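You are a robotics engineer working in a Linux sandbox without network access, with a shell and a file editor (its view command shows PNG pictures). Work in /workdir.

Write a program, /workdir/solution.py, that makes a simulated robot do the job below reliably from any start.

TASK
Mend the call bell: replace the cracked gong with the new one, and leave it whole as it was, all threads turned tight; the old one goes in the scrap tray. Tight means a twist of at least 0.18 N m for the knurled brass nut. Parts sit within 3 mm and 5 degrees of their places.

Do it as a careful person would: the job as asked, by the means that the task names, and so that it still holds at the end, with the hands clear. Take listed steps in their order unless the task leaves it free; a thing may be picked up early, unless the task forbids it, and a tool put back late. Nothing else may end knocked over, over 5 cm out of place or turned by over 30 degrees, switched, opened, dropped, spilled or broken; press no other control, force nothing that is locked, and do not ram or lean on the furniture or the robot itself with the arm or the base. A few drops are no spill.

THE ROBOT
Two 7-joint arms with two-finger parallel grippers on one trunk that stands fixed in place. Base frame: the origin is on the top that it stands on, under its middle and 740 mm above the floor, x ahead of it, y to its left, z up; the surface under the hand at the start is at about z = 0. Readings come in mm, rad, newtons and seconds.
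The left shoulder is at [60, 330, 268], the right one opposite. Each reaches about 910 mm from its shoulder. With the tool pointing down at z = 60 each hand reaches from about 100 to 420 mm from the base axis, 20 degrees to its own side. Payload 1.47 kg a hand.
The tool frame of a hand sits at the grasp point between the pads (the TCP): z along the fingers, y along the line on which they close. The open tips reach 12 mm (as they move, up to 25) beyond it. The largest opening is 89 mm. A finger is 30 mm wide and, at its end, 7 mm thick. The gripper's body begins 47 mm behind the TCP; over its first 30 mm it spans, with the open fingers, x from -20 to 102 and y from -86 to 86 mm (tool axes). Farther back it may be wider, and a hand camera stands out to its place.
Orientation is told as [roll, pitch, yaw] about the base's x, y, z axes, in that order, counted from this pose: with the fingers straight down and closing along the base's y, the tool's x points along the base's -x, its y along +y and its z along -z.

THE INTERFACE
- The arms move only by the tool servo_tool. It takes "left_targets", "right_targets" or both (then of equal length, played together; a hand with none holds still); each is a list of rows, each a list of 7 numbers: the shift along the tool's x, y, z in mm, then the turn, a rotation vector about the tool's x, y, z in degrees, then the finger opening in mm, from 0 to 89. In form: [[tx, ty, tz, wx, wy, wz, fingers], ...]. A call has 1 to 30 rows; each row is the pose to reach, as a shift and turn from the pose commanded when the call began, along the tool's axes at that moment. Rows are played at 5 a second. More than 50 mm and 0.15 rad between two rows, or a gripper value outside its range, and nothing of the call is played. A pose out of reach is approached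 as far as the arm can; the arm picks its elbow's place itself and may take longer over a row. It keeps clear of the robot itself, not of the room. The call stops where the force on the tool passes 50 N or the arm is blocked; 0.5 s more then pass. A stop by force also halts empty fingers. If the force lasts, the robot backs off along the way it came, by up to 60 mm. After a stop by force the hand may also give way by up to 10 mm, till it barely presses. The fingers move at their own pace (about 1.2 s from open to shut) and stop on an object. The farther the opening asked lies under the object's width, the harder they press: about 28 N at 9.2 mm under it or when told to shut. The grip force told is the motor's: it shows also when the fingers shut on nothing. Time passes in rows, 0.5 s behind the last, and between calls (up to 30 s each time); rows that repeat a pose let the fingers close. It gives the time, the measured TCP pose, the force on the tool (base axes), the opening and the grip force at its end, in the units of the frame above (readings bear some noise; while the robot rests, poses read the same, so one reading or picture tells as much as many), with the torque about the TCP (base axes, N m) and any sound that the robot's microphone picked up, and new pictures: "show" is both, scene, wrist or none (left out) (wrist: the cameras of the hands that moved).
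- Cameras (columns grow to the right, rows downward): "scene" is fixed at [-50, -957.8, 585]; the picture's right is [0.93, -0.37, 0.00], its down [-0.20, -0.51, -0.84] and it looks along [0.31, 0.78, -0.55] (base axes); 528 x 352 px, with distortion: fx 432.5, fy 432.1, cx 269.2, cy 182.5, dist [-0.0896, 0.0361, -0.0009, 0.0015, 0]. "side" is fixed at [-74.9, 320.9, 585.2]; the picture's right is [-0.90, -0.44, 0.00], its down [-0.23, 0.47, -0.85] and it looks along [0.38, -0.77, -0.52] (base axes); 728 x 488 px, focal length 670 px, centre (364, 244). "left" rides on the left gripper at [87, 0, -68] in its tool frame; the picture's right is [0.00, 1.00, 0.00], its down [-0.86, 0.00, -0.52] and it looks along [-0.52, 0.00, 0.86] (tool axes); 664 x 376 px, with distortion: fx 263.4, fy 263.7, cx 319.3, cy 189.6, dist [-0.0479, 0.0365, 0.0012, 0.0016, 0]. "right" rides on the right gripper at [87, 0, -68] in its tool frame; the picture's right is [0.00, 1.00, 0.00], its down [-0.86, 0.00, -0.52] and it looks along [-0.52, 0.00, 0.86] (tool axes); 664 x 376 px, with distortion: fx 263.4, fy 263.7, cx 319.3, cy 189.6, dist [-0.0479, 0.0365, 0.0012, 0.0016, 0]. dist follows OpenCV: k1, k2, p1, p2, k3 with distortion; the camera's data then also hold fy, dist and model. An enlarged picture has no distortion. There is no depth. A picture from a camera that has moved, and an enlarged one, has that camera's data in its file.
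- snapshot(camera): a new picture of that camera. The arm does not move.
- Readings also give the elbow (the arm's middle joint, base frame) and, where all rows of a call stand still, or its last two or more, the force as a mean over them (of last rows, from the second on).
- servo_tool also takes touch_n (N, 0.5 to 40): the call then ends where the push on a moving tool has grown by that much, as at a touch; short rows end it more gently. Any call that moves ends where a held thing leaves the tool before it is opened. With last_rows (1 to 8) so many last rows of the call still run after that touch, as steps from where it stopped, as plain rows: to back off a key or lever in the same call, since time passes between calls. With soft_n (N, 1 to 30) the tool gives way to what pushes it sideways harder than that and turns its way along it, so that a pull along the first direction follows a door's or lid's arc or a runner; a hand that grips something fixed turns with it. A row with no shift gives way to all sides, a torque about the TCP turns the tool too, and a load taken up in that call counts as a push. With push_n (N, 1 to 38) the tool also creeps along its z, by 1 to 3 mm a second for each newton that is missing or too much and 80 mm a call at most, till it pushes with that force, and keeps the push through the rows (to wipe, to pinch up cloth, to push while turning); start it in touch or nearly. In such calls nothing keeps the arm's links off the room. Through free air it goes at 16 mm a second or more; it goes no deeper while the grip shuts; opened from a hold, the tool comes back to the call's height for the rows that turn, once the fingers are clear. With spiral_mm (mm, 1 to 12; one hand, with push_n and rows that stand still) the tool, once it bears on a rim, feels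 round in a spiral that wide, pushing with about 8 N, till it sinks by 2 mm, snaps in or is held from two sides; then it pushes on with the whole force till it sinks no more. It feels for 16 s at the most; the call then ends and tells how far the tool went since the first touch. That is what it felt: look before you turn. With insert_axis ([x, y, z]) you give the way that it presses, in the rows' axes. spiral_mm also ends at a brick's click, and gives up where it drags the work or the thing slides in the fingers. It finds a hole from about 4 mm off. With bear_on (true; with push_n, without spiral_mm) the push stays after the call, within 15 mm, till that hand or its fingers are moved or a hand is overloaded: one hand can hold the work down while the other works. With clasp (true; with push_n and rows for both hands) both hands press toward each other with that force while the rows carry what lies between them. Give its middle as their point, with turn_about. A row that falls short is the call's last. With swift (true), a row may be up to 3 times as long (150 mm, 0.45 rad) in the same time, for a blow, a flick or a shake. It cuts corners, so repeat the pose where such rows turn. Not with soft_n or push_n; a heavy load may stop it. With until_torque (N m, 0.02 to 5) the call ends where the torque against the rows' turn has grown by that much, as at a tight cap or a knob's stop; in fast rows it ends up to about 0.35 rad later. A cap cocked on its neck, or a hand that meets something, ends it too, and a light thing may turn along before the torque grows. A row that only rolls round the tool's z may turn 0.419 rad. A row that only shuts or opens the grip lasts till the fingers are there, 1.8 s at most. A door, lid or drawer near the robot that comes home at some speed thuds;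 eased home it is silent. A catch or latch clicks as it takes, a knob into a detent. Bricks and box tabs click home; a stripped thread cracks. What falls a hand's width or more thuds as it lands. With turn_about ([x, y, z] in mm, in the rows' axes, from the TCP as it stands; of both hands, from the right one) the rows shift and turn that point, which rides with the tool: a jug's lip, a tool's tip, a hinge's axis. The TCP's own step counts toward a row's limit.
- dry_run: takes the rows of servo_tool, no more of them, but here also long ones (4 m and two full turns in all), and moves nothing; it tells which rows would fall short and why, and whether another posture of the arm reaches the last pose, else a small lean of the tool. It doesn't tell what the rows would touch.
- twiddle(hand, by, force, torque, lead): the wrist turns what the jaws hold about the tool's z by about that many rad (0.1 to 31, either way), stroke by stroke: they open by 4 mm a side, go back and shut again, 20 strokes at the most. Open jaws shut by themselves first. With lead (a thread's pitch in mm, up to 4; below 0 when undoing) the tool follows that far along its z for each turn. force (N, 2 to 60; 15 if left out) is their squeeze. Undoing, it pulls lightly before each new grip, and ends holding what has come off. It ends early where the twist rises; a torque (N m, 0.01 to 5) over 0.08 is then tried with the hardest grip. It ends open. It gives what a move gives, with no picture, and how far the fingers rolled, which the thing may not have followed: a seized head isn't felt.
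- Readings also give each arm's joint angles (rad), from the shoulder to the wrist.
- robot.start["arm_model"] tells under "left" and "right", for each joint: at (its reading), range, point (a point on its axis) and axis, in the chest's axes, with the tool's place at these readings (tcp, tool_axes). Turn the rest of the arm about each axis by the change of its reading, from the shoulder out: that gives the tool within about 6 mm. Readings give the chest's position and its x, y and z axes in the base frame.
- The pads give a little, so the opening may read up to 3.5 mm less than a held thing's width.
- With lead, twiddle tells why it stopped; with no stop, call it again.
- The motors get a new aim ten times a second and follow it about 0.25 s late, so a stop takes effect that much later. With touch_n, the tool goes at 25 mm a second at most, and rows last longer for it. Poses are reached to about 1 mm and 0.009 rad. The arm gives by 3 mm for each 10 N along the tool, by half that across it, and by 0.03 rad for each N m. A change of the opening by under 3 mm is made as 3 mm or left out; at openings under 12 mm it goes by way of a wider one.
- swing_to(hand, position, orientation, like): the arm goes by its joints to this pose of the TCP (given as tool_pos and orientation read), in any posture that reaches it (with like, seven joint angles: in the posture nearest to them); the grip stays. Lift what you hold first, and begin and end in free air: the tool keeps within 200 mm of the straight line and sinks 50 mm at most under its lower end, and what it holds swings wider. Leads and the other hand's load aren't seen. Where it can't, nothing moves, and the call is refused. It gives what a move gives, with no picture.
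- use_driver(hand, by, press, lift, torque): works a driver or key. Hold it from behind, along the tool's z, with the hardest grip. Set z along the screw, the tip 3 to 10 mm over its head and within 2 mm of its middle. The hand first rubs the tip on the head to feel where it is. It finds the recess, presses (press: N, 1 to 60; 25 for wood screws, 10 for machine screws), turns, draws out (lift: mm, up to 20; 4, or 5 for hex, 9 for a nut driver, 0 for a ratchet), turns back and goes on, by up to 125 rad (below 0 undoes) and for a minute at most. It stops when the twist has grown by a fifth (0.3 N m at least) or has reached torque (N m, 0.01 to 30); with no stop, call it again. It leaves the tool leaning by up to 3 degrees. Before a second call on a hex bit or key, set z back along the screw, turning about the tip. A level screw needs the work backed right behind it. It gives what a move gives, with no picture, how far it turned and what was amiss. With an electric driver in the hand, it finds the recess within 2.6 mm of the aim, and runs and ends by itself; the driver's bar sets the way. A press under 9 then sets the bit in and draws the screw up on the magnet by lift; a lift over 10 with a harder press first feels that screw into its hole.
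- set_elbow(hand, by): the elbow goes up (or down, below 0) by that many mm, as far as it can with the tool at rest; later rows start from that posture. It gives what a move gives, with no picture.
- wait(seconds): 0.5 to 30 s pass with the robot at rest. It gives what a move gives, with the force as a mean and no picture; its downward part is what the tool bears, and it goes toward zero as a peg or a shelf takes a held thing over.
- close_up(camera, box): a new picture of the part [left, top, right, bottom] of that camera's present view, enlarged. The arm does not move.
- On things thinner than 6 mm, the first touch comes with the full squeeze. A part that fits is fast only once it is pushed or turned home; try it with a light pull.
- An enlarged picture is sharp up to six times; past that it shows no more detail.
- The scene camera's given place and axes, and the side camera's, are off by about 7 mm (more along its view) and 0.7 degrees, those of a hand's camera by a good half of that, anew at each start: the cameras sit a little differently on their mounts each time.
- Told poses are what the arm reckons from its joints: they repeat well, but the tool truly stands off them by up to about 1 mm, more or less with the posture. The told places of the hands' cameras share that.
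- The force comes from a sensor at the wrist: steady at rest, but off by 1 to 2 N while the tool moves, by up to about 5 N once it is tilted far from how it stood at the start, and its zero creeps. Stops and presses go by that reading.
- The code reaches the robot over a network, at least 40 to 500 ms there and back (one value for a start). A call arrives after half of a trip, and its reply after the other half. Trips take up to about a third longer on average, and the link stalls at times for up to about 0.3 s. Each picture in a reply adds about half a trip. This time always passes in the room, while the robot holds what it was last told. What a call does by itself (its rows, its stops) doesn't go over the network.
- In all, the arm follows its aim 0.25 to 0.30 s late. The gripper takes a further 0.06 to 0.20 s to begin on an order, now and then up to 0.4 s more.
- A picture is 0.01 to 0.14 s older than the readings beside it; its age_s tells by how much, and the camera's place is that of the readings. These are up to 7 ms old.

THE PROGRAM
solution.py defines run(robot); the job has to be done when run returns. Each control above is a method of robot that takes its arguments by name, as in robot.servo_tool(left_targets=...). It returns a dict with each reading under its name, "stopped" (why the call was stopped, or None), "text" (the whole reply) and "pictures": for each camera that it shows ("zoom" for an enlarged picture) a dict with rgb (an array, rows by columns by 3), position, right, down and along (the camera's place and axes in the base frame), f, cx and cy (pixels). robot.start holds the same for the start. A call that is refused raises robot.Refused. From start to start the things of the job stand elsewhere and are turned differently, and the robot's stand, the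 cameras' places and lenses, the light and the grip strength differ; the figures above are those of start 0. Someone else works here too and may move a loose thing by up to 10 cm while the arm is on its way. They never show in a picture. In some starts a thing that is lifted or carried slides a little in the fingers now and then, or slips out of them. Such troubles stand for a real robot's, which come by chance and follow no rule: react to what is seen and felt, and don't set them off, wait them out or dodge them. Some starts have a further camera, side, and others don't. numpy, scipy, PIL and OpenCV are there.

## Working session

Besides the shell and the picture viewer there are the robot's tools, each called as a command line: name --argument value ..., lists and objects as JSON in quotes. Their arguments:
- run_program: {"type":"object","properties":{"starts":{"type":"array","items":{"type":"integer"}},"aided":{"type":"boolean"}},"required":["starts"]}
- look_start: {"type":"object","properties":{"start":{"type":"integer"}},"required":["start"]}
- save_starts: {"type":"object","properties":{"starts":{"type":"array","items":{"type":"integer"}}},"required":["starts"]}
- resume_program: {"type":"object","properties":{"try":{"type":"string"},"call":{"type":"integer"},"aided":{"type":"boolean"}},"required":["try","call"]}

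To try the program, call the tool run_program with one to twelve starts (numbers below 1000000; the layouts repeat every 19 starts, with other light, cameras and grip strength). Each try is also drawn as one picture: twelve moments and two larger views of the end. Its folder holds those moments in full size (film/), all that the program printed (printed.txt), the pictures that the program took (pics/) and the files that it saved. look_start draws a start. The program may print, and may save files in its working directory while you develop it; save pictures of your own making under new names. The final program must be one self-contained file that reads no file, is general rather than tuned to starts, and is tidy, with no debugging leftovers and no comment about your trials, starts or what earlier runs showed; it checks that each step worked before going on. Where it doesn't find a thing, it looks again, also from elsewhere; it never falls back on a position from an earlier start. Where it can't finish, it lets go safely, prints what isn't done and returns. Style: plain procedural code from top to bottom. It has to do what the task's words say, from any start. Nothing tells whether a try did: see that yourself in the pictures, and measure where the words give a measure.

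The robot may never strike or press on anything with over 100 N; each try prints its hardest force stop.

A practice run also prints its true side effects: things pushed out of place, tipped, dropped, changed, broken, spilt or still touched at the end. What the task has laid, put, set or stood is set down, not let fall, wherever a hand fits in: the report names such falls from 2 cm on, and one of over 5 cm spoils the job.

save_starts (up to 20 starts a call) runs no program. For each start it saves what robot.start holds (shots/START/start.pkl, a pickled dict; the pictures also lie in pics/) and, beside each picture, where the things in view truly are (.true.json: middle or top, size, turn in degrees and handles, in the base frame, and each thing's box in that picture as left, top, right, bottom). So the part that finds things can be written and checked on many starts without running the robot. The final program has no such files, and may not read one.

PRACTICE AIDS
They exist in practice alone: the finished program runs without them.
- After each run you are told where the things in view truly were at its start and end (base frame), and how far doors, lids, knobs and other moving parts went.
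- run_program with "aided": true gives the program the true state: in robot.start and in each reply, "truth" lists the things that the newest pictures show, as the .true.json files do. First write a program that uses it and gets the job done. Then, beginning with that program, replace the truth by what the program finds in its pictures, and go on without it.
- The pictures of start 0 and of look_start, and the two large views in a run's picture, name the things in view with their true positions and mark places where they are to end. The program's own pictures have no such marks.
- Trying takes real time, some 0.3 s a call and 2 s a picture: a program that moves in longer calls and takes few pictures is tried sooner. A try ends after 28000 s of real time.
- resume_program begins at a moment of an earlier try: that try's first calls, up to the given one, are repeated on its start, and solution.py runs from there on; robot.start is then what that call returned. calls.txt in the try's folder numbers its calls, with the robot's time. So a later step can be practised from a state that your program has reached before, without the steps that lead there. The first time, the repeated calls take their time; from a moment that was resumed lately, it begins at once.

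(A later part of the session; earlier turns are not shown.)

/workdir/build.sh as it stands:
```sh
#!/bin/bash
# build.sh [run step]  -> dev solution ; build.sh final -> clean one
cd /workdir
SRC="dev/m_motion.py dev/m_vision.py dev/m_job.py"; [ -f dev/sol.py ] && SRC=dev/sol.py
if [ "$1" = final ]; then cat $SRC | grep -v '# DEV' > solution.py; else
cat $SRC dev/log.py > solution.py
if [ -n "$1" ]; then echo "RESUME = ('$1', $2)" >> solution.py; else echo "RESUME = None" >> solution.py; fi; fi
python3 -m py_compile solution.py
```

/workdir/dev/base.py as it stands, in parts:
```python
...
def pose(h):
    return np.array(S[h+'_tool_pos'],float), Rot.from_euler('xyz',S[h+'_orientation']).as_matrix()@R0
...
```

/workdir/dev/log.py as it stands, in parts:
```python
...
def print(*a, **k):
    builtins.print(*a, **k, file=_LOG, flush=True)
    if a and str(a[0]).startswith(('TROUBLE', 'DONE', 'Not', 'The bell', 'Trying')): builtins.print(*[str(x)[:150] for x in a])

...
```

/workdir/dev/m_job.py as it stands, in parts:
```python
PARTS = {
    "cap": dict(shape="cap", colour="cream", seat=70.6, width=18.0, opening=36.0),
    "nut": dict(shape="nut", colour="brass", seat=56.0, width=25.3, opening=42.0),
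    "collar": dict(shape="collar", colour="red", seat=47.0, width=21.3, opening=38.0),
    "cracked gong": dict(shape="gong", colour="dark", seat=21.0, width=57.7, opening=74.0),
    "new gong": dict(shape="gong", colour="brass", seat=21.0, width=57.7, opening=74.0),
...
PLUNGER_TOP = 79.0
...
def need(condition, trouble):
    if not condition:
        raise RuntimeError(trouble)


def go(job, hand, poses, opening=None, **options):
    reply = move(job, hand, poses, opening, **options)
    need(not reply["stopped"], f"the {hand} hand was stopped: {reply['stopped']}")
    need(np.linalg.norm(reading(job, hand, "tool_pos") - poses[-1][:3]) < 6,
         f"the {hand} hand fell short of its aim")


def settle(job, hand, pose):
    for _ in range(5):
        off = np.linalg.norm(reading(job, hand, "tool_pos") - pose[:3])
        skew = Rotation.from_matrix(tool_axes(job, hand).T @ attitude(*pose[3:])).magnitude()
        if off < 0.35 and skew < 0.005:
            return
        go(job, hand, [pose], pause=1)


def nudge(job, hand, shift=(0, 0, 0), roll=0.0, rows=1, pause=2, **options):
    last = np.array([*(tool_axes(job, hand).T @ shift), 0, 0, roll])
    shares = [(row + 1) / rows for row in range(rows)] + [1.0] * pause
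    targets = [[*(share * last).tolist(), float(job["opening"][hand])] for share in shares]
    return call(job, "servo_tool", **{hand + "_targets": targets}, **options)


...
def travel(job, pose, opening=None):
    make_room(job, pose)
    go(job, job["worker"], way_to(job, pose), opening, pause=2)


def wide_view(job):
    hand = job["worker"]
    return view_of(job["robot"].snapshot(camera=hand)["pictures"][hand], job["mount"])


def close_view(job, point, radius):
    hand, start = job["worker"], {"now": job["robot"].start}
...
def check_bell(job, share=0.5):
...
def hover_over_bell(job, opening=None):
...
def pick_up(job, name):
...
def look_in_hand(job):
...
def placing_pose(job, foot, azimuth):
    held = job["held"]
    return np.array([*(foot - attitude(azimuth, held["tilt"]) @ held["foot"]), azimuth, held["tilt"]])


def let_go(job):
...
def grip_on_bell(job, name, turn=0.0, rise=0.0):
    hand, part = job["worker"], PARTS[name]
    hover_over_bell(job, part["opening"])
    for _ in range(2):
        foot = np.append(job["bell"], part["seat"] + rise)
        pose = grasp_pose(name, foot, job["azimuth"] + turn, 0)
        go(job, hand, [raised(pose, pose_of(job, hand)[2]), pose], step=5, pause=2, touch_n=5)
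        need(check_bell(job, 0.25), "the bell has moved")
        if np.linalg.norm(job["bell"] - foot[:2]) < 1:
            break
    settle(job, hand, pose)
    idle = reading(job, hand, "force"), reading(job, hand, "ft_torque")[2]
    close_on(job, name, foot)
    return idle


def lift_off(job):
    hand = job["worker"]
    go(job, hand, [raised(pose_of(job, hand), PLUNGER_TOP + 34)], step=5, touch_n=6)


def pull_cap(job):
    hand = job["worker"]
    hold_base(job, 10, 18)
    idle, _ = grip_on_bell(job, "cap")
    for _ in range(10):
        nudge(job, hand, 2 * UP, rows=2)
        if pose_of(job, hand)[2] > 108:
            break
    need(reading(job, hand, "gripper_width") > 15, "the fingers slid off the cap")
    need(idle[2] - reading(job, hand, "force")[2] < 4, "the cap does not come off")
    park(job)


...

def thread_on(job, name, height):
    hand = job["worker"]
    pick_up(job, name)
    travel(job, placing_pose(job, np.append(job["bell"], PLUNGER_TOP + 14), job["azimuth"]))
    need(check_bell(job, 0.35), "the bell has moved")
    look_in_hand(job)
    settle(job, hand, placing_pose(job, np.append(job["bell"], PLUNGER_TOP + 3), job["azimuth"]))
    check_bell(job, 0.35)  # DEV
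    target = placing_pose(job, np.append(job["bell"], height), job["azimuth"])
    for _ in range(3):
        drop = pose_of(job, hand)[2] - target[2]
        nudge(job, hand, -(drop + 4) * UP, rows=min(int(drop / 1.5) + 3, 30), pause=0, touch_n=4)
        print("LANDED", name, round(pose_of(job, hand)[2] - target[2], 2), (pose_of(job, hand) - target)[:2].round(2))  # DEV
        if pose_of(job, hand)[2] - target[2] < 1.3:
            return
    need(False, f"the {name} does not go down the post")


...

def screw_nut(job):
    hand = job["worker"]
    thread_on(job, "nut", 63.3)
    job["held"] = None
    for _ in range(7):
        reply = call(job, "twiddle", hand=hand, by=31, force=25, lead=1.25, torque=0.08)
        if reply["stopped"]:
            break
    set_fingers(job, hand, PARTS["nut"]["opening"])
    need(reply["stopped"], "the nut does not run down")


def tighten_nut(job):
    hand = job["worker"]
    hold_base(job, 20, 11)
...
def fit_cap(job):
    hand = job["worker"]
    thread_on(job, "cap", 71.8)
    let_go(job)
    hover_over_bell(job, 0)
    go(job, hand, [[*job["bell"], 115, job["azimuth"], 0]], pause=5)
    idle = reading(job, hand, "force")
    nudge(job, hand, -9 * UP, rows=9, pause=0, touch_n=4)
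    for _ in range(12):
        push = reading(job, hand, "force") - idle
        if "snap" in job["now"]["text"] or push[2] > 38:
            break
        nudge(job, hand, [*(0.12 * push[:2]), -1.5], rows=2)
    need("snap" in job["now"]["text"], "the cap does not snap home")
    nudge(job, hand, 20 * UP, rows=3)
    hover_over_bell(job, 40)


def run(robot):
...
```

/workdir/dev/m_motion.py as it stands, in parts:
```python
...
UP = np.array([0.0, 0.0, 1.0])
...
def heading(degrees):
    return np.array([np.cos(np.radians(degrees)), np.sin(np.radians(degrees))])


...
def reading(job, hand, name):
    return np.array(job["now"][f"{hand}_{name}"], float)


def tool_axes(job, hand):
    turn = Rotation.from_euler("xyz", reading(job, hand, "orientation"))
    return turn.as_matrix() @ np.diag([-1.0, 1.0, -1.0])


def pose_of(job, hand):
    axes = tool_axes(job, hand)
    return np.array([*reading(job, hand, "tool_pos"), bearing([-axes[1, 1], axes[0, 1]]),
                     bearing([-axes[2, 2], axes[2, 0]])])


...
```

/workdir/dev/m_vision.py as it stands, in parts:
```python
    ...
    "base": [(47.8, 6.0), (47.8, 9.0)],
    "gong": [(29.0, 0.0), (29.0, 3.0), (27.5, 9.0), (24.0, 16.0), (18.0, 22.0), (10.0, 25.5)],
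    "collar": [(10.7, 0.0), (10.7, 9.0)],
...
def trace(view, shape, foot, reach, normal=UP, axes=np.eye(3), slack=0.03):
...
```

```bash
cd /workdir && python3 - <<'E'
s=open('dev/m_vision.py').read()
s=s.replace('''[(29.0, 0.0), (29.0, 3.0), (27.5, 9.0), (24.0, 16.0), (18.0, 22.0), (10.0, 25.5)],''','''[(28.8, 0.0), (28.8, 8.4), (28.4, 12.0), (27.3, 15.5), (25.6, 18.7), (23.2, 21.5),
             (20.4, 23.6), (17.2, 25.1), (12.0, 26.0)],''')
open('dev/m_vision.py','w').write(s)
s=open('dev/m_job.py').read()
a=s.index('def settle'); b=s.index('def nudge')
s=s[:a]+'''def settle(job, hand, pose):
    for _ in range(3):
        off = reading(job, hand, "tool_pos") - pose[:3]
        if np.linalg.norm(off[:2]) < 0.6 and abs(off[2]) < 1:
            return
        go(job, hand, [pose], pause=1)


'''+s[b:]
a=s.index('def lift_off'); b=s.index('def pull_cap')
s=s[:a]+'''def lift_off(job):
    hand = job["worker"]
    rise = PLUNGER_TOP + 34 - pose_of(job, hand)[2]
    reply = nudge(job, hand, rise * UP, rows=int(rise / 5) + 1, pause=0, touch_n=6)
    need(not reply["stopped"], f"the {job['held']['name']} does not lift off: {reply['stopped']}")
    look_in_hand(job)  # DEV


'''+s[b:]
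a=s.index('def thread_on'); b=s.index('def screw_nut')
s=s[:a]+'''def height_on_post(job, name, height, reach):
    part = PARTS[name]
    foot = np.append(job["bell"], height)
    view = close_view(job, foot + 5 * UP, part["width"] / 2 + reach + 8)
    seen = trace(view, part["shape"], foot, reach, normal=np.append(heading(job["azimuth"]), 0))
    print("POST", name, (seen["foot"] - foot).round(2), round(seen["share"], 2), round(seen["swell"], 2))  # DEV
    on_axis = np.linalg.norm(seen["foot"][:2] - job["bell"]) < 3
    return seen["foot"][2] if seen["share"] > 0.5 and on_axis else None


def thread_on(job, name, height):
    hand = job["worker"]
    pick_up(job, name)
    travel(job, placing_pose(job, np.append(job["bell"], PLUNGER_TOP + 14), job["azimuth"]))
    need(check_bell(job, 0.35), "the bell has moved")
    look_in_hand(job)
    settle(job, hand, placing_pose(job, np.append(job["bell"], PLUNGER_TOP + 4), job["azimuth"]))
    target = placing_pose(job, np.append(job["bell"], height), job["azimuth"])
    drop = pose_of(job, hand)[2] - target[2]
    nudge(job, hand, -(drop + 4) * UP, rows=min(int(drop / 1.5) + 3, 30), pause=0, touch_n=3)
    for _ in range(3):
        print("LANDED", name, round(pose_of(job, hand)[2] - target[2], 2), (pose_of(job, hand) - target)[:2].round(2))  # DEV
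        if pose_of(job, hand)[2] - target[2] < 1.3:
            return
        nudge(job, hand, push_n=8, spiral_mm=3, insert_axis=(-UP @ tool_axes(job, hand)).tolist())
    need(False, f"the {name} does not go down the post")


def fit_loose(job, name):
    thread_on(job, name, PARTS[name]["seat"])
    let_go(job)
    hover_over_bell(job)
    height_on_post(job, name, PARTS[name]["seat"], 4)


'''+s[b:]
s=s.replace('''    need(reply["stopped"], "the nut does not run down")
''','''    need(reply["stopped"], "the nut does not run down")
    nudge(job, hand, 40 * UP, rows=4, pause=0)
    hover_over_bell(job)
    height_on_post(job, "nut", PARTS["nut"]["seat"], 4)
''')
s=s.replace('''    nudge(job, hand, 20 * UP, rows=3)
    hover_over_bell(job, 40)
''','''    nudge(job, hand, 20 * UP, rows=3)
    hover_over_bell(job, 40)
    height_on_post(job, "cap", PARTS["cap"]["seat"], 4)
''')
s=s.replace('''    hover_over_bell(job, part["opening"])
    for _ in range(2):''','''    hover_over_bell(job, part["opening"])
    height_on_post(job, name, part["seat"], 4)  # DEV
    for _ in range(2):''')
s=s.replace('''                    return
    hand = job["worker"]
    travel''','''                    return
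        else:
            return
    hand = job["worker"]
    travel''')
open('dev/m_job.py','w').write(s)
E
./build.sh runs/025_start3 9
```

```text
(no output)
```

resume_program --try "025_start3" --call 149 --aided true

```text
start 3: the program ran to its end; ended at 893 s after 156 calls; force stops 0; side effects: none; picture: runs/026_start3/film.png
truly, at the start (base frame, mm): gong middle [293.0, -249.0, 13.0], turned -54.0 degrees; red collar middle [320.0, -380.0, 51.0], turned -90.0 degrees; knurled brass nut middle [320.0, -380.0, 61.0], turned -90.0 degrees; cream plunger cap middle [320.0, -380.0, 77.0], turned -90.0 degrees; cracked gong middle [320.0, -380.0, 34.0], turned -90.0 degrees; scrap top [270.0, -589.0, 4.0], turned -112.0 degrees; black bell base middle [320.0, -380.0, 40.0], turned -90.0 degrees; brown cover frame middle [350.0, -5.0, 5.0], turned -3.0 degrees; scrap tray middle [270.0, -589.0, 15.0], turned -112.0 degrees; red lens middle [360.0, 125.0, 6.0], turned -90.0 degrees; green fuse carrier middle [440.0, 150.0, 11.0], turned -91.0 degrees; call bell leaflet middle [591.0, -393.0, 133.0], turned -83.0 degrees; brown fan knob middle [245.0, 125.0, 7.0], turned -92.0 degrees
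truly, at the end (base frame, mm): gong middle [317.0, -382.0, 34.0], turned -60.0 degrees; red collar middle [317.0, -381.0, 51.0], turned -89.0 degrees; knurled brass nut middle [317.0, -381.0, 61.0], turned 106.0 degrees; cream plunger cap middle [317.0, -381.0, 77.0], turned -90.0 degrees; cracked gong middle [272.0, -590.0, 17.0], turned -132.0 degrees; scrap top [270.0, -589.0, 4.0], turned -112.0 degrees; black bell base middle [317.0, -381.0, 40.0], turned -90.0 degrees; brown fan knob middle [245.0, 125.0, 7.0], turned -92.0 degrees; red lens middle [360.0, 125.0, 6.0], turned -90.0 degrees; call bell leaflet middle [591.0, -393.0, 133.0], turned -83.0 degrees; brown cover frame middle [350.0, -5.0, 5.0], turned -3.0 degrees; scrap tray middle [270.0, -589.0, 15.0], turned -112.0 degrees; green fuse carrier middle [440.0, 150.0, 11.0], turned -91.0 degrees
TROUBLE the new gong is no longer between the fingers
DONE
```

```bash
cd /workdir && grep -v "close_up\|snapshot\|dry_run" runs/026_start3/log.txt | cut -c1-330 | sed -n '/#174 /,$p'
```

```text
   #174 se r t502 318.0 -382.9 119.8 -114.8 15.9 F 0.0 -0.1 -1.0 Tz 0.0 w 58.1 g 27 | 
      TRUE gong [319, -381, 106] y-56 t0
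      TRUE gong [319, -381, 105] y-56 t0
BELL [ 319.19 -380.84    0.  ] 0.69 -0.05
      TRUE gong [319, -381, 106] y-56 t0
INHAND new gong [ 0.5  -0.23  0.14] 0.92 -0.08
   #177 se r t504 318.5 -382.8 110.1 -114.9 16.0 F 0.0 -0.1 -0.7 Tz 0.0 w 58.1 g 28 | 
      TRUE gong [320, -381, 96] y-56 t0
   #178 se r t511 318.5 -383.1 48.1 -114.9 16.0 F -0.1 -0.4 0.0 Tz 0.01 w 58.1 g 27 | stopped in row 30 (right hand): touch
      TRUE gong [320, -381, 34] y-56 t0
LANDED new gong -0.3 [ 0.29 -0.17]
   #179 se r t513 318.5 -383.1 48.1 -114.9 16.0 F 0.0 -0.3 -0.4 Tz 0.0 w 71.4 g 0 | 
   #180 se r t515 318.2 -383.1 130.4 -114.9 16.0 F 0.2 -0.3 -0.4 Tz -0.02 w 71.4 g 0 | 
   #181 se r t517 318.9 -381.0 129.5 -115.2 0.0 F 0.1 0.1 -0.5 Tz -0.01 w 71.4 g 0 | 
BELL [ 319.01 -380.98    0.  ] 0.97 -0.07
POST new gong [ 0.53 -0.25 -0.89] 0.78 0.27
STEP 10 fit_loose collar after call 183
CHOSE 15.0 [ 393.9 -468.5   27.9 -114.9    0. ]
   #185 se r t521 393.9 -468.4 130.2 -115.2 -0.0 F -0.1 0.3 -0.2 Tz 0.0 w 37.8 g 0 | 
SEEN collar 0.95 [ 393.94 -468.64    0.  ] 1.0 0.11
   #188 se r t524 394.4 -469.0 67.7 -114.7 0.1 F 0.2 0.1 -0.3 Tz 0.01 w 37.8 g 0 | 
   #189 se r t527 393.5 -468.5 28.2 -114.7 -0.0 F 0.2 0.1 -0.4 Tz 0.0 w 37.8 g 0 | 
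NEAR collar [ 394.15 -468.13    0.  ] 1.0 -0.01
   #191 se r t529 394.1 -467.9 27.4 -115.1 -0.0 F -0.1 0.0 -0.3 Tz 0.0 w 37.8 g 0 | 
NEAR collar [ 393.9  -468.38    0.  ] 1.0 -0.03
NEAR collar [ 393.94 -468.38    0.  ] 1.0 -0.02
   #194 se r t532 394.5 -468.0 27.5 -115.2 0.0 F 0.1 0.0 -0.2 Tz 0.01 w 21.4 g 28 | 
      TRUE red collar [395, -469, 5] y-87 t0
HELD [ 0.58  0.4  27.5 ]
      TRUE red collar [395, -468, 5] y-87 t0
INHAND collar [-0.29 -0.29  0.  ] 0.94 -0.09
   #196 se r t534 393.2 -468.4 43.2 -114.7 -0.1 F 0.1 -0.3 -0.5 Tz -0.01 w 21.4 g 28 | 
      TRUE red collar [393, -469, 20] y-86 t0
   #197 se r t537 319.5 -379.9 119.4 -115.2 0.1 F 0.3 -0.1 -0.4 Tz 0.0 w 21.4 g 28 | 
      TRUE red collar [320, -380, 96] y-87 t0
BELL [ 319.17 -380.87    0.  ] 0.96 -0.06
INHAND collar [-0.44 -0.6   0.  ] 0.99 -0.14
   #200 se r t539 319.4 -379.9 110.7 -114.7 0.1 F 0.1 0.0 -0.5 Tz 0.0 w 21.4 g 28 | 
      TRUE red collar [320, -380, 88] y-86 t0
   #201 se r t543 319.7 -380.3 94.0 -114.7 0.1 F 0.2 -0.2 -0.5 Tz 0.0 w 21.4 g 28 | stopped in row 14 (right hand): touch
      TRUE red collar [320, -381, 71] y-86 t0
LANDED collar 19.5 [0.29 0.04]
   #202 se r t550 319.4 -381.2 74.4 -114.7 -0.4 F 0.4 -1.1 0.0 Tz -0.01 w 21.1 g 28 | the right tool went since the first touch: [-0.3, -1.2, -0.2] / stopped in row 3 (right hand): it sank and bears again, or is held from two sides; the commanded pose is now the measured one
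      TRUE gong [320, -383, 34] y-56 t0; red collar [320, -382, 52] y-83 t0; base [320, -382, 40] y-87 t0
LANDED collar -0.1 [-0.01 -0.86]
   #203 se r t552 319.2 -381.1 74.1 -114.7 -0.5 F 0.2 0.0 -0.4 Tz -0.01 w 35.1 g 0 | 
   #204 se r t554 319.1 -380.9 130.2 -114.7 -0.5 F 0.4 -0.1 -0.3 Tz -0.01 w 35.1 g 0 | 
   #205 se r t556 319.2 -380.8 129.9 -114.7 0.0 F 0.4 0.0 -0.3 Tz 0.0 w 35.1 g 0 | 
BELL [ 319.69 -382.8     0.  ] 0.94 -0.08
POST collar [-0.44  0.2   1.7 ] 0.9 -0.02
STEP 11 screw_nut after call 207
CHOSE 15.0 [ 319.7 -481.7   27.8 -114.9    0. ]
   #209 se r t560 318.9 -482.0 129.9 -115.2 0.2 F 0.2 -0.2 -0.5 Tz 0.0 w 42.5 g 0 | 
SEEN nut 0.97 [ 319.86 -482.07    0.  ] 0.89 0.06
   #212 se r t563 319.9 -481.5 68.6 -115.1 0.2 F 0.3 0.0 -0.3 Tz 0.0 w 42.5 g 0 | 
   #213 se r t566 320.1 -481.8 27.5 -114.8 -0.1 F 0.3 -0.1 -0.4 Tz 0.0 w 42.5 g 0 | 
NEAR nut [ 319.79 -481.64    0.  ] 0.89 -0.1
   #215 se r t568 320.1 -481.8 27.6 -114.8 -0.1 F 0.3 0.0 -0.3 Tz 0.0 w 26.1 g 28 | 
      TRUE nut [321, -482, 5] y115 t0
HELD [ 0.04  0.35 27.6 ]
INHAND nut [-0.07 -0.21  0.  ] 0.94 -0.07
   #217 se r t570 319.9 -481.7 42.6 -114.8 -0.1 F 0.4 0.0 -0.8 Tz -0.01 w 26.1 g 28 | 
      TRUE nut [320, -482, 20] y115 t0
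   #218 se r t573 319.1 -383.3 120.6 -114.8 -0.1 F 0.2 0.1 -0.5 Tz 0.0 w 26.1 g 28 | 
      TRUE nut [320, -383, 98] y115 t0
BELL [ 319.58 -382.81    0.  ] 0.96 -0.07
INHAND nut [-0.93 -0.5   0.  ] 0.96 -0.07
   #221 se r t575 319.6 -382.3 110.3 -114.8 -0.1 F 0.1 0.1 -0.6 Tz 0.0 w 26.1 g 28 | 
      TRUE nut [320, -382, 88] y115 t0
   #222 se r t579 320.4 -382.5 94.1 -114.8 -0.1 F 0.1 -0.2 -0.3 Tz -0.01 w 26.1 g 28 | stopped in row 12 (right hand): touch
      TRUE nut [321, -382, 72] y115 t0
LANDED nut 3.2 [0.8  0.27]
   #223 se r t586 317.4 -381.3 90.1 -114.9 0.3 F -0.3 0.3 0.2 Tz 0.02 w 26.1 g 28 | the right tool went since the first touch: [-2.9, 1.2, -3.9] / stopped in row 3 (right hand): it sank and bears again, or is held from two sides; the commanded pose is now the measured one
      TRUE gong [318, -382, 34] y-56 t0; red collar [318, -380, 52] y-83 t0; nut [318, -381, 68] y114 t0; base [318, -381, 40] y-87 t0
LANDED nut -0.8 [-2.2   1.47]
   #224 tw r t653 317.0 -381.2 86.2 144.2 1.3 F 0.4 0.1 -0.4 Tz -0.01 w 39.8 g 0 | fingers rolled: 17.453 / strokes: 7
      TRUE gong [318, -382, 34] y-57 t0; red collar [317, -380, 52] y-84 t0; nut [317, -381, 65] y-172 t0; base [317, -381, 40] y-88 t0
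   #225 tw r t718 317.5 -381.7 83.3 143.6 1.1 F 0.5 0.2 -0.3 Tz 0.0 w 39.4 g 0 | fingers rolled: 15.708 / strokes: 6
      TRUE gong [317, -382, 34] y-57 t0; nut [317, -381, 62] y0 t0; base [317, -381, 40] y-89 t0
   #226 tw r t756 316.5 -381.3 82.8 -37.1 -1.2 F 0.7 0.1 -0.2 Tz 0.0 w 37.8 g 0 | fingers rolled: 3.613 / strokes: 4 / stopped: the twist at the wrist rose to the torque asked for
      TRUE gong [317, -382, 34] y-58 t0; red collar [317, -380, 51] y-85 t0; nut [317, -381, 61] y119 t0
   #227 se r t757 316.5 -381.3 82.8 -37.1 -1.2 F 0.4 0.3 -0.3 Tz 0.0 w 42.1 g 0 | 
   #228 se r t759 316.2 -381.7 123.3 -37.1 -1.1 F 0.6 0.2 -0.5 Tz -0.01 w 42.1 g 0 | 
   #229 se r t763 319.7 -382.4 129.4 -115.0 -0.1 F 0.6 0.2 -0.3 Tz -0.01 w 42.1 g 0 | 
BELL [ 316.65 -381.3     0.  ] 0.9 -0.07
POST nut [-0.1   0.04  0.18] 0.9 0.03
STEP 12 tighten_nut after call 231
   #232 se r t766 316.9 -381.9 130.5 -115.0 -0.1 F 0.8 0.1 -0.3 Tz -0.01 w 38.6 g 0 | 
BELL [ 316.39 -381.33    0.  ] 0.9 -0.08
   skew 18 30.0;   skew 21 30.0;   skew 24 30.0;   skew 27 30.0;   skew 30 30.0;   skew 33 30.0;   skew 36 30.0;   skew 39 30.0;   skew 42 30.0;   skew 45 30.0;   skew 48 30.0;   skew 51 30.0;   skew 54 23.5;   skew -18 30.0;   skew -21 30.0;   skew -24 30.0;   skew -27 30.0;   skew -30 30.0;   skew -33 30.0;AZ -97.1788521588319
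   #234 se r t769 308.5 -440.7 199.6 -97.1 0.2 F 0.4 0.3 -0.4 Tz -0.01 w 80.0 g 0 | 
   #235 sw l t771 259.1 -27.2 247.7 -60.8 36.6 F -0.1 0.3 0.3 Tz 0.01 w 71.8 g 0 | 
   #236 sw l t775 259.9 -27.6 248.4 -83.6 62.8 F -0.4 -0.1 0.2 Tz 0.07 w 71.8 g 0 | 
   #237 sw l t777 325.6 -309.8 121.5 -97.1 66.8 F -0.2 -0.1 0.0 Tz 0.04 w 71.8 g 0 | 
BELL [ 316.38 -381.42    0.  ] 0.65 -0.1
   #239 se l t780 323.9 -319.0 77.2 -97.1 67.3 F -0.1 -0.1 0.0 Tz 0.02 w 65.5 g 0 | 
   #240 se l t783 320.5 -348.6 43.7 -97.6 67.2 F -0.2 0.0 0.1 Tz 0.04 w 65.5 g 0 | 
   #241 se l t786 320.1 -349.0 34.8 -97.0 66.7 F -0.2 0.5 0.8 Tz 0.02 w 65.5 g 1 | stopped in row 9 (left hand): touch
   #242 se l t787 320.5 -349.4 34.4 -97.2 67.0 F -0.8 3.6 6.8 Tz -0.1 w 66.3 g 2 | 
   #243 se l t789 320.4 -349.4 34.4 -97.3 67.2 F -1.0 4.6 9.4 Tz -0.11 w 66.3 g 2 | 
   #244 se l t790 320.5 -349.4 34.3 -97.3 67.3 F -1.1 4.0 10.3 Tz -0.1 w 66.3 g 3 | 
   #245 se l t792 320.5 -349.3 34.3 -97.3 67.5 F -0.4 1.7 10.4 Tz -0.07 w 66.3 g 2 | 
   #246 se r t794 316.6 -381.4 130.1 -97.1 0.2 F 0.5 0.2 -0.5 Tz 0.0 w 42.1 g 0 | 
BELL [ 316.45 -381.59    0.  ] 0.83 -0.11
POST nut [-0.13  0.02  0.4 ] 0.89 0.05
   #249 se r t799 315.8 -381.6 83.7 -77.3 -0.1 F 0.5 0.3 -0.3 Tz 0.0 w 42.1 g 0 | 
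BELL [ 316.43 -381.52    0.  ] 0.58 -0.24
   #251 se r t801 315.9 -381.7 83.8 -77.3 -0.1 F 0.5 0.1 -0.2 Tz 0.0 w 42.1 g 0 | 
   #252 se r t803 316.3 -382.0 83.8 -77.3 -0.1 F -0.9 1.1 0.0 Tz 0.0 w 26.1 g 28 | 
HELD [-0.34 -0.23 27.8 ]
   #253 se r t804 316.3 -382.0 83.8 -80.1 -0.1 F -1.7 -3.0 -0.3 Tz 0.09 w 26.1 g 28 | 
      TRUE nut [317, -381, 61] y116 t0
   #254 se r t806 316.3 -381.9 83.8 -82.8 0.0 F -1.4 -3.2 0.0 Tz 0.11 w 26.1 g 28 | 
      TRUE red collar [317, -380, 51] y-86 t0; nut [317, -381, 61] y114 t0
   #255 se r t808 316.3 -381.9 83.8 -85.8 0.1 F 0.3 0.2 -0.2 Tz 0.17 w 26.1 g 28 | 
      TRUE nut [317, -381, 61] y112 t0
   #256 se r t810 316.2 -381.9 83.8 -88.8 0.1 F 0.5 0.1 -0.2 Tz 0.13 w 26.1 g 28 | 
      TRUE nut [317, -381, 61] y111 t0
   #257 se r t811 316.2 -381.6 83.8 -91.9 0.2 F 0.6 0.2 -0.3 Tz 0.14 w 26.1 g 28 | 
      TRUE red collar [317, -380, 51] y-87 t0
   #258 se r t813 316.5 -381.6 83.9 -94.7 0.2 F 0.6 0.4 -0.3 Tz 0.1 w 25.7 g 28 | 
      TRUE gong [317, -382, 34] y-59 t0
   #259 se r t814 316.5 -381.7 83.9 -97.8 0.2 F 0.5 0.1 -0.3 Tz 0.07 w 25.7 g 27 | 
   #260 se r t816 316.6 -381.7 83.9 -100.9 0.0 F 0.1 0.3 -0.4 Tz 0.0 w 25.4 g 28 | 
   #261 se r t818 316.6 -381.5 83.9 -103.8 -0.0 F 0.5 0.7 -0.3 Tz 0.08 w 25.0 g 27 | 
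      TRUE nut [317, -381, 61] y110 t0
   #262 se r t820 316.6 -381.4 83.9 -106.7 0.0 F 0.4 0.1 -0.4 Tz 0.16 w 25.0 g 29 | 
   #263 se r t821 316.7 -381.3 83.9 -109.8 0.0 F 0.5 0.2 -0.3 Tz 0.24 w 25.0 g 28 | 
      TRUE red collar [317, -380, 51] y-88 t0; nut [317, -381, 61] y108 t0
   #264 se r t823 316.8 -381.2 83.9 -112.7 0.0 F 0.5 -0.3 -0.3 Tz 0.29 w 25.4 g 28 | 
      TRUE red collar [317, -381, 51] y-89 t0; nut [317, -381, 61] y106 t0; base [317, -381, 40] y-90 t0
TWIST 0.29
   #265 se r t824 316.8 -381.2 84.0 -113.3 0.0 F 0.2 0.2 -0.3 Tz -0.01 w 42.1 g 0 | 
      TRUE gong [317, -382, 34] y-60 t0
   #266 se r t827 308.2 -441.3 200.0 -97.0 0.1 F 0.6 0.1 -0.5 Tz -0.01 w 42.1 g 0 | 
   #267 se l t829 319.5 -346.9 55.4 -97.2 66.9 F 0.0 -0.1 -0.2 Tz 0.0 w 72.5 g 0 | 
   #268 se l t832 326.5 -304.7 121.9 -97.1 67.3 F 0.1 -0.1 -0.2 Tz 0.0 w 72.5 g 0 | 
   #269 sw l t834 259.6 -27.2 248.6 -83.6 62.7 F -0.1 0.2 0.2 Tz 0.02 w 72.5 g 0 | 
   #270 sw l t838 258.9 -27.4 247.0 -60.9 36.6 F -0.2 0.0 0.3 Tz 0.02 w 72.5 g 0 | 
   #271 sw l t840 208.6 149.3 339.1 -50.3 -0.1 F -0.4 0.6 0.3 Tz 0.0 w 72.5 g 0 | 
STEP 13 fit_cap after call 271
CHOSE 15.0 [ 244.4 -444.7   27.9  -97.2    0. ]
   #273 se r t843 245.2 -444.4 129.8 -97.0 0.1 F 0.4 0.1 -0.3 Tz -0.01 w 35.9 g 0 | 
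SEEN cap 0.99 [ 244.26 -444.65    0.  ] 1.0 -0.13
   #276 se r t846 243.5 -445.0 68.7 -97.5 -0.2 F 0.7 0.2 -0.3 Tz 0.0 w 35.9 g 0 | 
   #277 se r t850 244.5 -444.5 27.3 -97.0 0.0 F 0.3 0.2 -0.2 Tz -0.01 w 35.9 g 0 | 
NEAR cap [ 244.64 -444.09    0.  ] 0.93 -0.1
NEAR cap [ 244.58 -444.1     0.  ] 0.96 -0.11
NEAR cap [ 244.59 -444.1     0.  ] 0.97 -0.12
   #281 se r t853 244.5 -444.5 27.3 -97.0 0.0 F 0.3 0.2 -0.2 Tz -0.01 w 17.6 g 28 | 
      TRUE cap [245, -445, 7] y-90 t0
HELD [-0.41  0.04 27.3 ]
INHAND cap [ 0.12 -0.44  0.  ] 0.93 -0.15
   #283 se r t855 244.2 -443.6 42.4 -97.4 0.0 F 0.6 0.1 -0.5 Tz -0.01 w 17.6 g 28 | 
      TRUE cap [245, -444, 22] y-90 t0
   #284 se r t858 316.8 -382.1 120.9 -97.1 0.0 F 0.5 0.1 -0.1 Tz -0.01 w 17.6 g 28 | 
      TRUE cap [317, -382, 100] y-90 t0
BELL [ 316.67 -381.41    0.  ] 0.82 -0.02
INHAND cap [-0.45 -0.39 -0.  ] 0.94 -0.16
   #287 se r t860 316.5 -381.6 109.7 -97.0 0.0 F 0.4 0.2 -0.3 Tz 0.0 w 17.6 g 28 | 
      TRUE cap [317, -381, 89] y-90 t0
   #288 se r t862 316.5 -381.8 106.2 -97.1 0.0 F 0.6 0.0 -0.6 Tz 0.0 w 17.6 g 28 | stopped in row 5 (right hand): touch
      TRUE cap [317, -382, 85] y-90 t0
LANDED cap 7.1 [-0.11  0.02]
   #289 se r t865 316.6 -381.6 99.3 -97.0 -0.1 F 0.2 0.5 0.3 Tz 0.0 w 17.6 g 28 | the right tool went since the first touch: [-0.3, 0.1, -5.7] / stopped in row 3 (right hand): it sank and bears again, or is held from two sides; the commanded pose is now the measured one
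      TRUE cap [317, -381, 78] y-90 t0
LANDED cap 0.2 [-0.01  0.22]
   #290 se r t866 316.6 -381.6 99.3 -97.0 -0.1 F 0.5 0.2 -0.5 Tz 0.0 w 32.8 g 0 | 
   #291 se r t868 316.9 -382.1 129.8 -97.1 -0.1 F 0.4 0.1 -0.7 Tz -0.01 w 32.8 g 0 | 
   #292 se r t870 316.4 -380.6 129.8 -97.1 0.1 F 0.3 0.1 -0.7 Tz -0.01 w 0.0 g 23 | 
BELL [ 316.54 -381.87    0.  ] 0.85 -0.17
   #294 se r t872 316.8 -381.9 115.5 -97.0 -0.1 F 0.3 0.1 -0.3 Tz 0.0 w 0.0 g 22 | 
   #295 se r t875 317.0 -382.1 108.8 -97.0 -0.1 F 0.2 0.1 0.1 Tz 0.0 w 0.0 g 22 | stopped in row 9 (right hand): touch
   #296 se r t877 317.4 -382.2 108.8 -97.0 -0.1 F 0.4 0.2 2.0 Tz 0.0 w 0.0 g 23 | 
   #297 se r t878 317.4 -382.2 108.6 -97.0 -0.0 F -0.7 -0.5 6.4 Tz 0.0 w 0.0 g 22 | 
   #298 se r t880 317.3 -382.4 108.6 -97.0 -0.1 F -0.8 1.1 8.5 Tz 0.0 w 0.0 g 22 | 
      TRUE cap [317, -382, 78] y-90 t0
   #299 se r t882 317.5 -382.5 108.4 -97.0 -0.1 F -3.3 2.0 13.5 Tz 0.0 w 0.0 g 22 | 
      TRUE cap [317, -382, 78] y-90 t1
   #300 se r t884 317.6 -382.3 107.3 -97.0 -0.0 F -5.1 0.0 14.8 Tz 0.0 w 0.0 g 22 | heard: snap
      TRUE cap [317, -381, 77] y-90 t1
   #301 se r t886 315.8 -381.7 121.4 -97.0 -0.1 F 0.5 0.1 -0.6 Tz -0.01 w 0.0 g 23 | 
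      TRUE cap [317, -381, 77] y-90 t0
   #302 se r t887 316.8 -382.3 129.7 -97.5 0.0 F 0.4 0.2 -0.5 Tz -0.01 w 40.2 g 0 | 
BELL [ 316.68 -381.83    0.  ] 0.88 -0.09
POST cap [-0.04  0.    0.37] 0.94 -0.12
   #305 se r t893 289.7 -376.8 340.0 -11.3 -0.1 F 0.3 0.2 -0.6 Tz 0.0 w 40.2 g 0 | 
DONE
```

```bash
cd /workdir
./build.sh
```

```text
(no output)
```

run_program --starts '[46,48,52,56,49,43]' --aided true

```text
start 46: the program ran to its end; ended at 156 s after 78 calls; force stops 1, the hardest at 57 N; side effects: cb base is still touched; cb old gong is still touched; picture: runs/027_start46/film.png
truly, at the start (base frame, mm): gong middle [195.0, 315.0, 13.0], turned -140.0 degrees; red collar middle [220.0, 120.0, 51.0], turned -90.0 degrees; knurled brass nut middle [220.0, 120.0, 61.0], turned -90.0 degrees; cream plunger cap middle [220.0, 120.0, 77.0], turned -90.0 degrees; cracked gong middle [220.0, 120.0, 34.0], turned -90.0 degrees; scrap top [159.0, -47.0, 4.0], turned -112.0 degrees; call bell leaflet middle [487.0, 173.0, 133.0], turned -88.0 degrees; black bell base middle [220.0, 120.0, 40.0], turned -90.0 degrees; brown cover frame middle [250.0, 495.0, 5.0], turned -3.0 degrees; scrap tray middle [159.0, -47.0, 15.0], turned -112.0 degrees; red lens middle [260.0, 625.0, 6.0], turned -90.0 degrees; green fuse carrier middle [340.0, 650.0, 11.0], turned -91.0 degrees
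truly, at the end (base frame, mm): gong middle [195.0, 315.0, 13.0], turned -140.0 degrees; red collar middle [200.0, 120.0, 52.0], turned -87.0 degrees; knurled brass nut middle [201.0, 120.0, 61.0], turned -49.0 degrees; cream plunger cap middle [308.0, 194.0, 7.0], turned -90.0 degrees; cracked gong middle [200.0, 120.0, 34.0], turned -87.0 degrees; scrap top [145.0, -52.0, 4.0], turned -111.0 degrees; black bell base middle [201.0, 120.0, 40.0], turned -85.0 degrees; scrap tray middle [145.0, -52.0, 15.0], turned -111.0 degrees; call bell leaflet middle [487.0, 173.0, 133.0], turned -88.0 degrees; brown cover frame middle [250.0, 495.0, 5.0], turned -3.0 degrees
TROUBLE the left hand was stopped: stopped in row 24 (left hand): the force on the tool passed its limit at 57 N (the readings are from after the stop) (hand

start 48: the program ran to its end; ended at 336 s after 133 calls; force stops 0; side effects: cb nut is still touched; picture: runs/027_start48/film.png
truly, at the start (base frame, mm): gong middle [418.0, 258.0, 13.0], turned 40.0 degrees; red collar middle [311.0, 141.0, 51.0], turned -135.0 degrees; knurled brass nut middle [311.0, 141.0, 61.0], turned -135.0 degrees; cream plunger cap middle [311.0, 141.0, 77.0], turned -135.0 degrees; cracked gong middle [311.0, 141.0, 34.0], turned -135.0 degrees; scrap top [170.0, 8.0, 4.0], turned -119.0 degrees; call bell leaflet middle [533.0, -20.0, 133.0], turned -135.0 degrees; brown cover frame middle [598.0, 385.0, 5.0], turned -48.0 degrees; brown fan knob middle [615.0, 552.0, 7.0], turned -137.0 degrees; black bell base middle [311.0, 141.0, 40.0], turned -135.0 degrees; red lens middle [697.0, 470.0, 6.0], turned -135.0 degrees
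truly, at the end (base frame, mm): gong middle [418.0, 258.0, 13.0], turned 40.0 degrees; red collar middle [311.0, 143.0, 52.0], turned -134.0 degrees; knurled brass nut middle [311.0, 143.0, 92.0], turned -37.0 degrees; cream plunger cap middle [329.0, 240.0, 7.0], turned -134.0 degrees; cracked gong middle [311.0, 143.0, 34.0], turned -134.0 degrees; scrap top [170.0, 8.0, 4.0], turned -119.0 degrees; black bell base middle [311.0, 143.0, 40.0], turned -134.0 degrees; scrap tray middle [170.0, 8.0, 15.0], turned -119.0 degrees; call bell leaflet middle [533.0, -20.0, 133.0], turned -135.0 degrees; brown cover frame middle [598.0, 385.0, 5.0], turned -48.0 degrees
TROUBLE the place is out of reach

start 52: the program ran to its end; ended at 131 s after 78 calls; force stops 1, the hardest at 56 N; side effects: cb old gong is still touched; picture: runs/027_start52/film.png
truly, at the start (base frame, mm): gong middle [250.0, 252.0, 13.0], turned 164.0 degrees; red collar middle [220.0, 120.0, 51.0], turned -90.0 degrees; knurled brass nut middle [220.0, 120.0, 61.0], turned -90.0 degrees; cream plunger cap middle [220.0, 120.0, 77.0], turned -90.0 degrees; cracked gong middle [220.0, 120.0, 34.0], turned -90.0 degrees; scrap top [162.0, -45.0, 4.0], turned -121.0 degrees; call bell leaflet middle [487.0, 113.0, 133.0], turned -86.0 degrees; black bell base middle [220.0, 120.0, 40.0], turned -90.0 degrees; green fuse carrier middle [340.0, 650.0, 11.0], turned -91.0 degrees; brown cover frame middle [250.0, 495.0, 5.0], turned -3.0 degrees; red lens middle [260.0, 625.0, 6.0], turned -90.0 degrees; scrap tray middle [162.0, -45.0, 15.0], turned -121.0 degrees; brown fan knob middle [145.0, 625.0, 7.0], turned -92.0 degrees
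truly, at the end (base frame, mm): gong middle [250.0, 252.0, 13.0], turned 164.0 degrees; red collar middle [202.0, 121.0, 52.0], turned -87.0 degrees; knurled brass nut middle [203.0, 121.0, 61.0], turned -48.0 degrees; cream plunger cap middle [308.0, 194.0, 7.0], turned -90.0 degrees; cracked gong middle [202.0, 121.0, 34.0], turned -87.0 degrees; scrap top [152.0, -48.0, 4.0], turned -120.0 degrees; black bell base middle [203.0, 121.0, 40.0], turned -85.0 degrees; scrap tray middle [152.0, -48.0, 15.0], turned -120.0 degrees; call bell leaflet middle [487.0, 113.0, 133.0], turned -86.0 degrees; brown cover frame middle [250.0, 495.0, 5.0], turned -3.0 degrees
TROUBLE the left hand was stopped: stopped in row 23 (left hand): the force on the tool passed its limit at 56 N (the readings are from after the stop) (hand

start 56: the program ran to its end; ended at 358 s after 105 calls; force stops 0; side effects: none; picture: runs/027_start56/film.png
truly, at the start (base frame, mm): gong middle [217.0, -303.0, 13.0], turned -80.0 degrees; red collar middle [320.0, -280.0, 51.0], turned -90.0 degrees; knurled brass nut middle [320.0, -280.0, 61.0], turned -90.0 degrees; cream plunger cap middle [320.0, -280.0, 77.0], turned -90.0 degrees; cracked gong middle [320.0, -280.0, 34.0], turned -90.0 degrees; scrap top [324.0, -492.0, 4.0], turned -53.0 degrees; call bell leaflet middle [566.0, -349.0, 133.0], turned -93.0 degrees; brown cover frame middle [350.0, 95.0, 5.0], turned -3.0 degrees; scrap tray middle [324.0, -492.0, 15.0], turned -53.0 degrees; black bell base middle [320.0, -280.0, 40.0], turned -90.0 degrees; red lens middle [360.0, 225.0, 6.0], turned -90.0 degrees; green fuse carrier middle [440.0, 250.0, 11.0], turned -91.0 degrees
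truly, at the end (base frame, mm): gong middle [217.0, -303.0, 13.0], turned -80.0 degrees; red collar middle [319.0, -281.0, 52.0], turned -88.0 degrees; knurled brass nut middle [271.0, -366.0, 5.0], turned 122.0 degrees; cream plunger cap middle [394.0, -368.0, 7.0], turned -91.0 degrees; cracked gong middle [319.0, -281.0, 34.0], turned -88.0 degrees; scrap top [324.0, -492.0, 4.0], turned -53.0 degrees; black bell base middle [319.0, -281.0, 40.0], turned -88.0 degrees; scrap tray middle [324.0, -492.0, 15.0], turned -53.0 degrees; call bell leaflet middle [566.0, -349.0, 133.0], turned -93.0 degrees; brown fan knob middle [245.0, 225.0, 7.0], turned -92.0 degrees; brown cover frame middle [350.0, 95.0, 5.0], turned -3.0 degrees; red lens middle [360.0, 225.0, 6.0], turned -90.0 degrees; green fuse carrier middle [440.0, 250.0, 11.0], turned -91.0 degrees
TROUBLE the nut is not where it was set

start 49: the program ran to its end; ended at 334 s after 100 calls; force stops 0; side effects: none; picture: runs/027_start49/film.png
truly, at the start (base frame, mm): gong middle [434.0, -205.0, 13.0], turned -83.0 degrees; red collar middle [320.0, -280.0, 51.0], turned -90.0 degrees; knurled brass nut middle [320.0, -280.0, 61.0], turned -90.0 degrees; cream plunger cap middle [320.0, -280.0, 77.0], turned -90.0 degrees; cracked gong middle [320.0, -280.0, 34.0], turned -90.0 degrees; scrap top [321.0, -520.0, 4.0], turned -114.0 degrees; brown cover frame middle [350.0, 95.0, 5.0], turned -3.0 degrees; black bell base middle [320.0, -280.0, 40.0], turned -90.0 degrees; scrap tray middle [321.0, -520.0, 15.0], turned -114.0 degrees; call bell leaflet middle [599.0, -349.0, 133.0], turned -89.0 degrees; red lens middle [360.0, 225.0, 6.0], turned -90.0 degrees
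truly, at the end (base frame, mm): gong middle [434.0, -205.0, 13.0], turned -83.0 degrees; red collar middle [319.0, -280.0, 52.0], turned -92.0 degrees; knurled brass nut middle [372.0, -390.0, 6.0], turned 66.0 degrees; cream plunger cap middle [270.0, -367.0, 7.0], turned -92.0 degrees; cracked gong middle [319.0, -281.0, 34.0], turned -89.0 degrees; scrap top [321.0, -520.0, 4.0], turned -114.0 degrees; black bell base middle [319.0, -281.0, 40.0], turned -89.0 degrees; scrap tray middle [321.0, -520.0, 15.0], turned -114.0 degrees; call bell leaflet middle [599.0, -349.0, 133.0], turned -89.0 degrees; brown fan knob middle [245.0, 225.0, 7.0], turned -92.0 degrees; brown cover frame middle [350.0, 95.0, 5.0], turned -3.0 degrees; red lens middle [360.0, 225.0, 6.0], turned -90.0 degrees; green fuse carrier middle [440.0, 250.0, 11.0], turned -91.0 degrees
TROUBLE the right hand was stopped: stopped in row 29 (right hand): the held thing left the tool; the commanded pose is now the measured one

start 43: the program crashed; ended at 60 s after 31 calls; force stops 0; side effects: none; picture: runs/027_start43/film.png
truly, at the start (base frame, mm): gong middle [291.0, -246.0, 13.0], turned -110.0 degrees; red collar middle [270.0, -380.0, 51.0], turned -90.0 degrees; knurled brass nut middle [270.0, -380.0, 61.0], turned -90.0 degrees; cream plunger cap middle [270.0, -380.0, 77.0], turned -90.0 degrees; cracked gong middle [270.0, -380.0, 34.0], turned -90.0 degrees; scrap top [255.0, -590.0, 4.0], turned -80.0 degrees; brown cover frame middle [300.0, -5.0, 5.0], turned -3.0 degrees; red lens middle [310.0, 125.0, 6.0], turned -90.0 degrees; green fuse carrier middle [390.0, 150.0, 11.0], turned -91.0 degrees; brown fan knob middle [195.0, 125.0, 7.0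], turned -92.0 degrees; scrap tray middle [255.0, -590.0, 15.0], turned -80.0 degrees
truly, at the end (base frame, mm): gong middle [291.0, -246.0, 13.0], turned -110.0 degrees; red collar middle [270.0, -380.0, 51.0], turned -90.0 degrees; knurled brass nut middle [270.0, -380.0, 61.0], turned -90.0 degrees; cream plunger cap middle [270.0, -380.0, 77.0], turned -90.0 degrees; cracked gong middle [270.0, -380.0, 34.0], turned -90.0 degrees; scrap top [255.0, -590.0, 4.0], turned -80.0 degrees; black bell base middle [270.0, -380.0, 40.0], turned -90.0 degrees; call bell leaflet middle [529.0, -464.0, 133.0], turned -89.0 degrees; scrap tray middle [255.0, -590.0, 15.0], turned -80.0 degrees; brown cover frame middle [300.0, -5.0, 5.0], turned -3.0 degrees; brown fan knob middle [195.0, 125.0, 7.0], turned -92.0 degrees; red lens middle [310.0, 125.0, 6.0], turned -90.0 degrees; green fuse carrier middle [390.0, 150.0, 11.0], turned -91.0 degrees
Traceback (most recent call last):
  File "solution.py", line 1046, in run
    _run(Logged(robot))
    ~~~~^^^^^^^^^^^^^^^
  File "solution.py", line 976, in run
    step(job, *arguments)
    ~~~~^^^^^^^^^^^^^^^^^
  File "solution.py", line 808, in pull_cap
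    hold_base(job, 10, 18)
    ~~~~~~~~~^^^^^^^^^^^^^
  File "solution.py", line 599, in hold_base
    need(not swing(job, hand, joints)["stopped"], "the holding arm was stopped")
             ~~~~~^^^^^^^^^^^^^^^^^^^
  File "solution.py", line 135, in swing
    return call(job, "swing_to", hand=hand, position=place.tolist(), orientation=angles.tolist(),
  File "solution.py", line 36, in call
    reply = getattr(job["robot"], control)(**arguments)
  File "solution.py", line 1011, in f
    r = getattr(self.r, name)(**kw)
Refused: it found no way there; nothing moved
```

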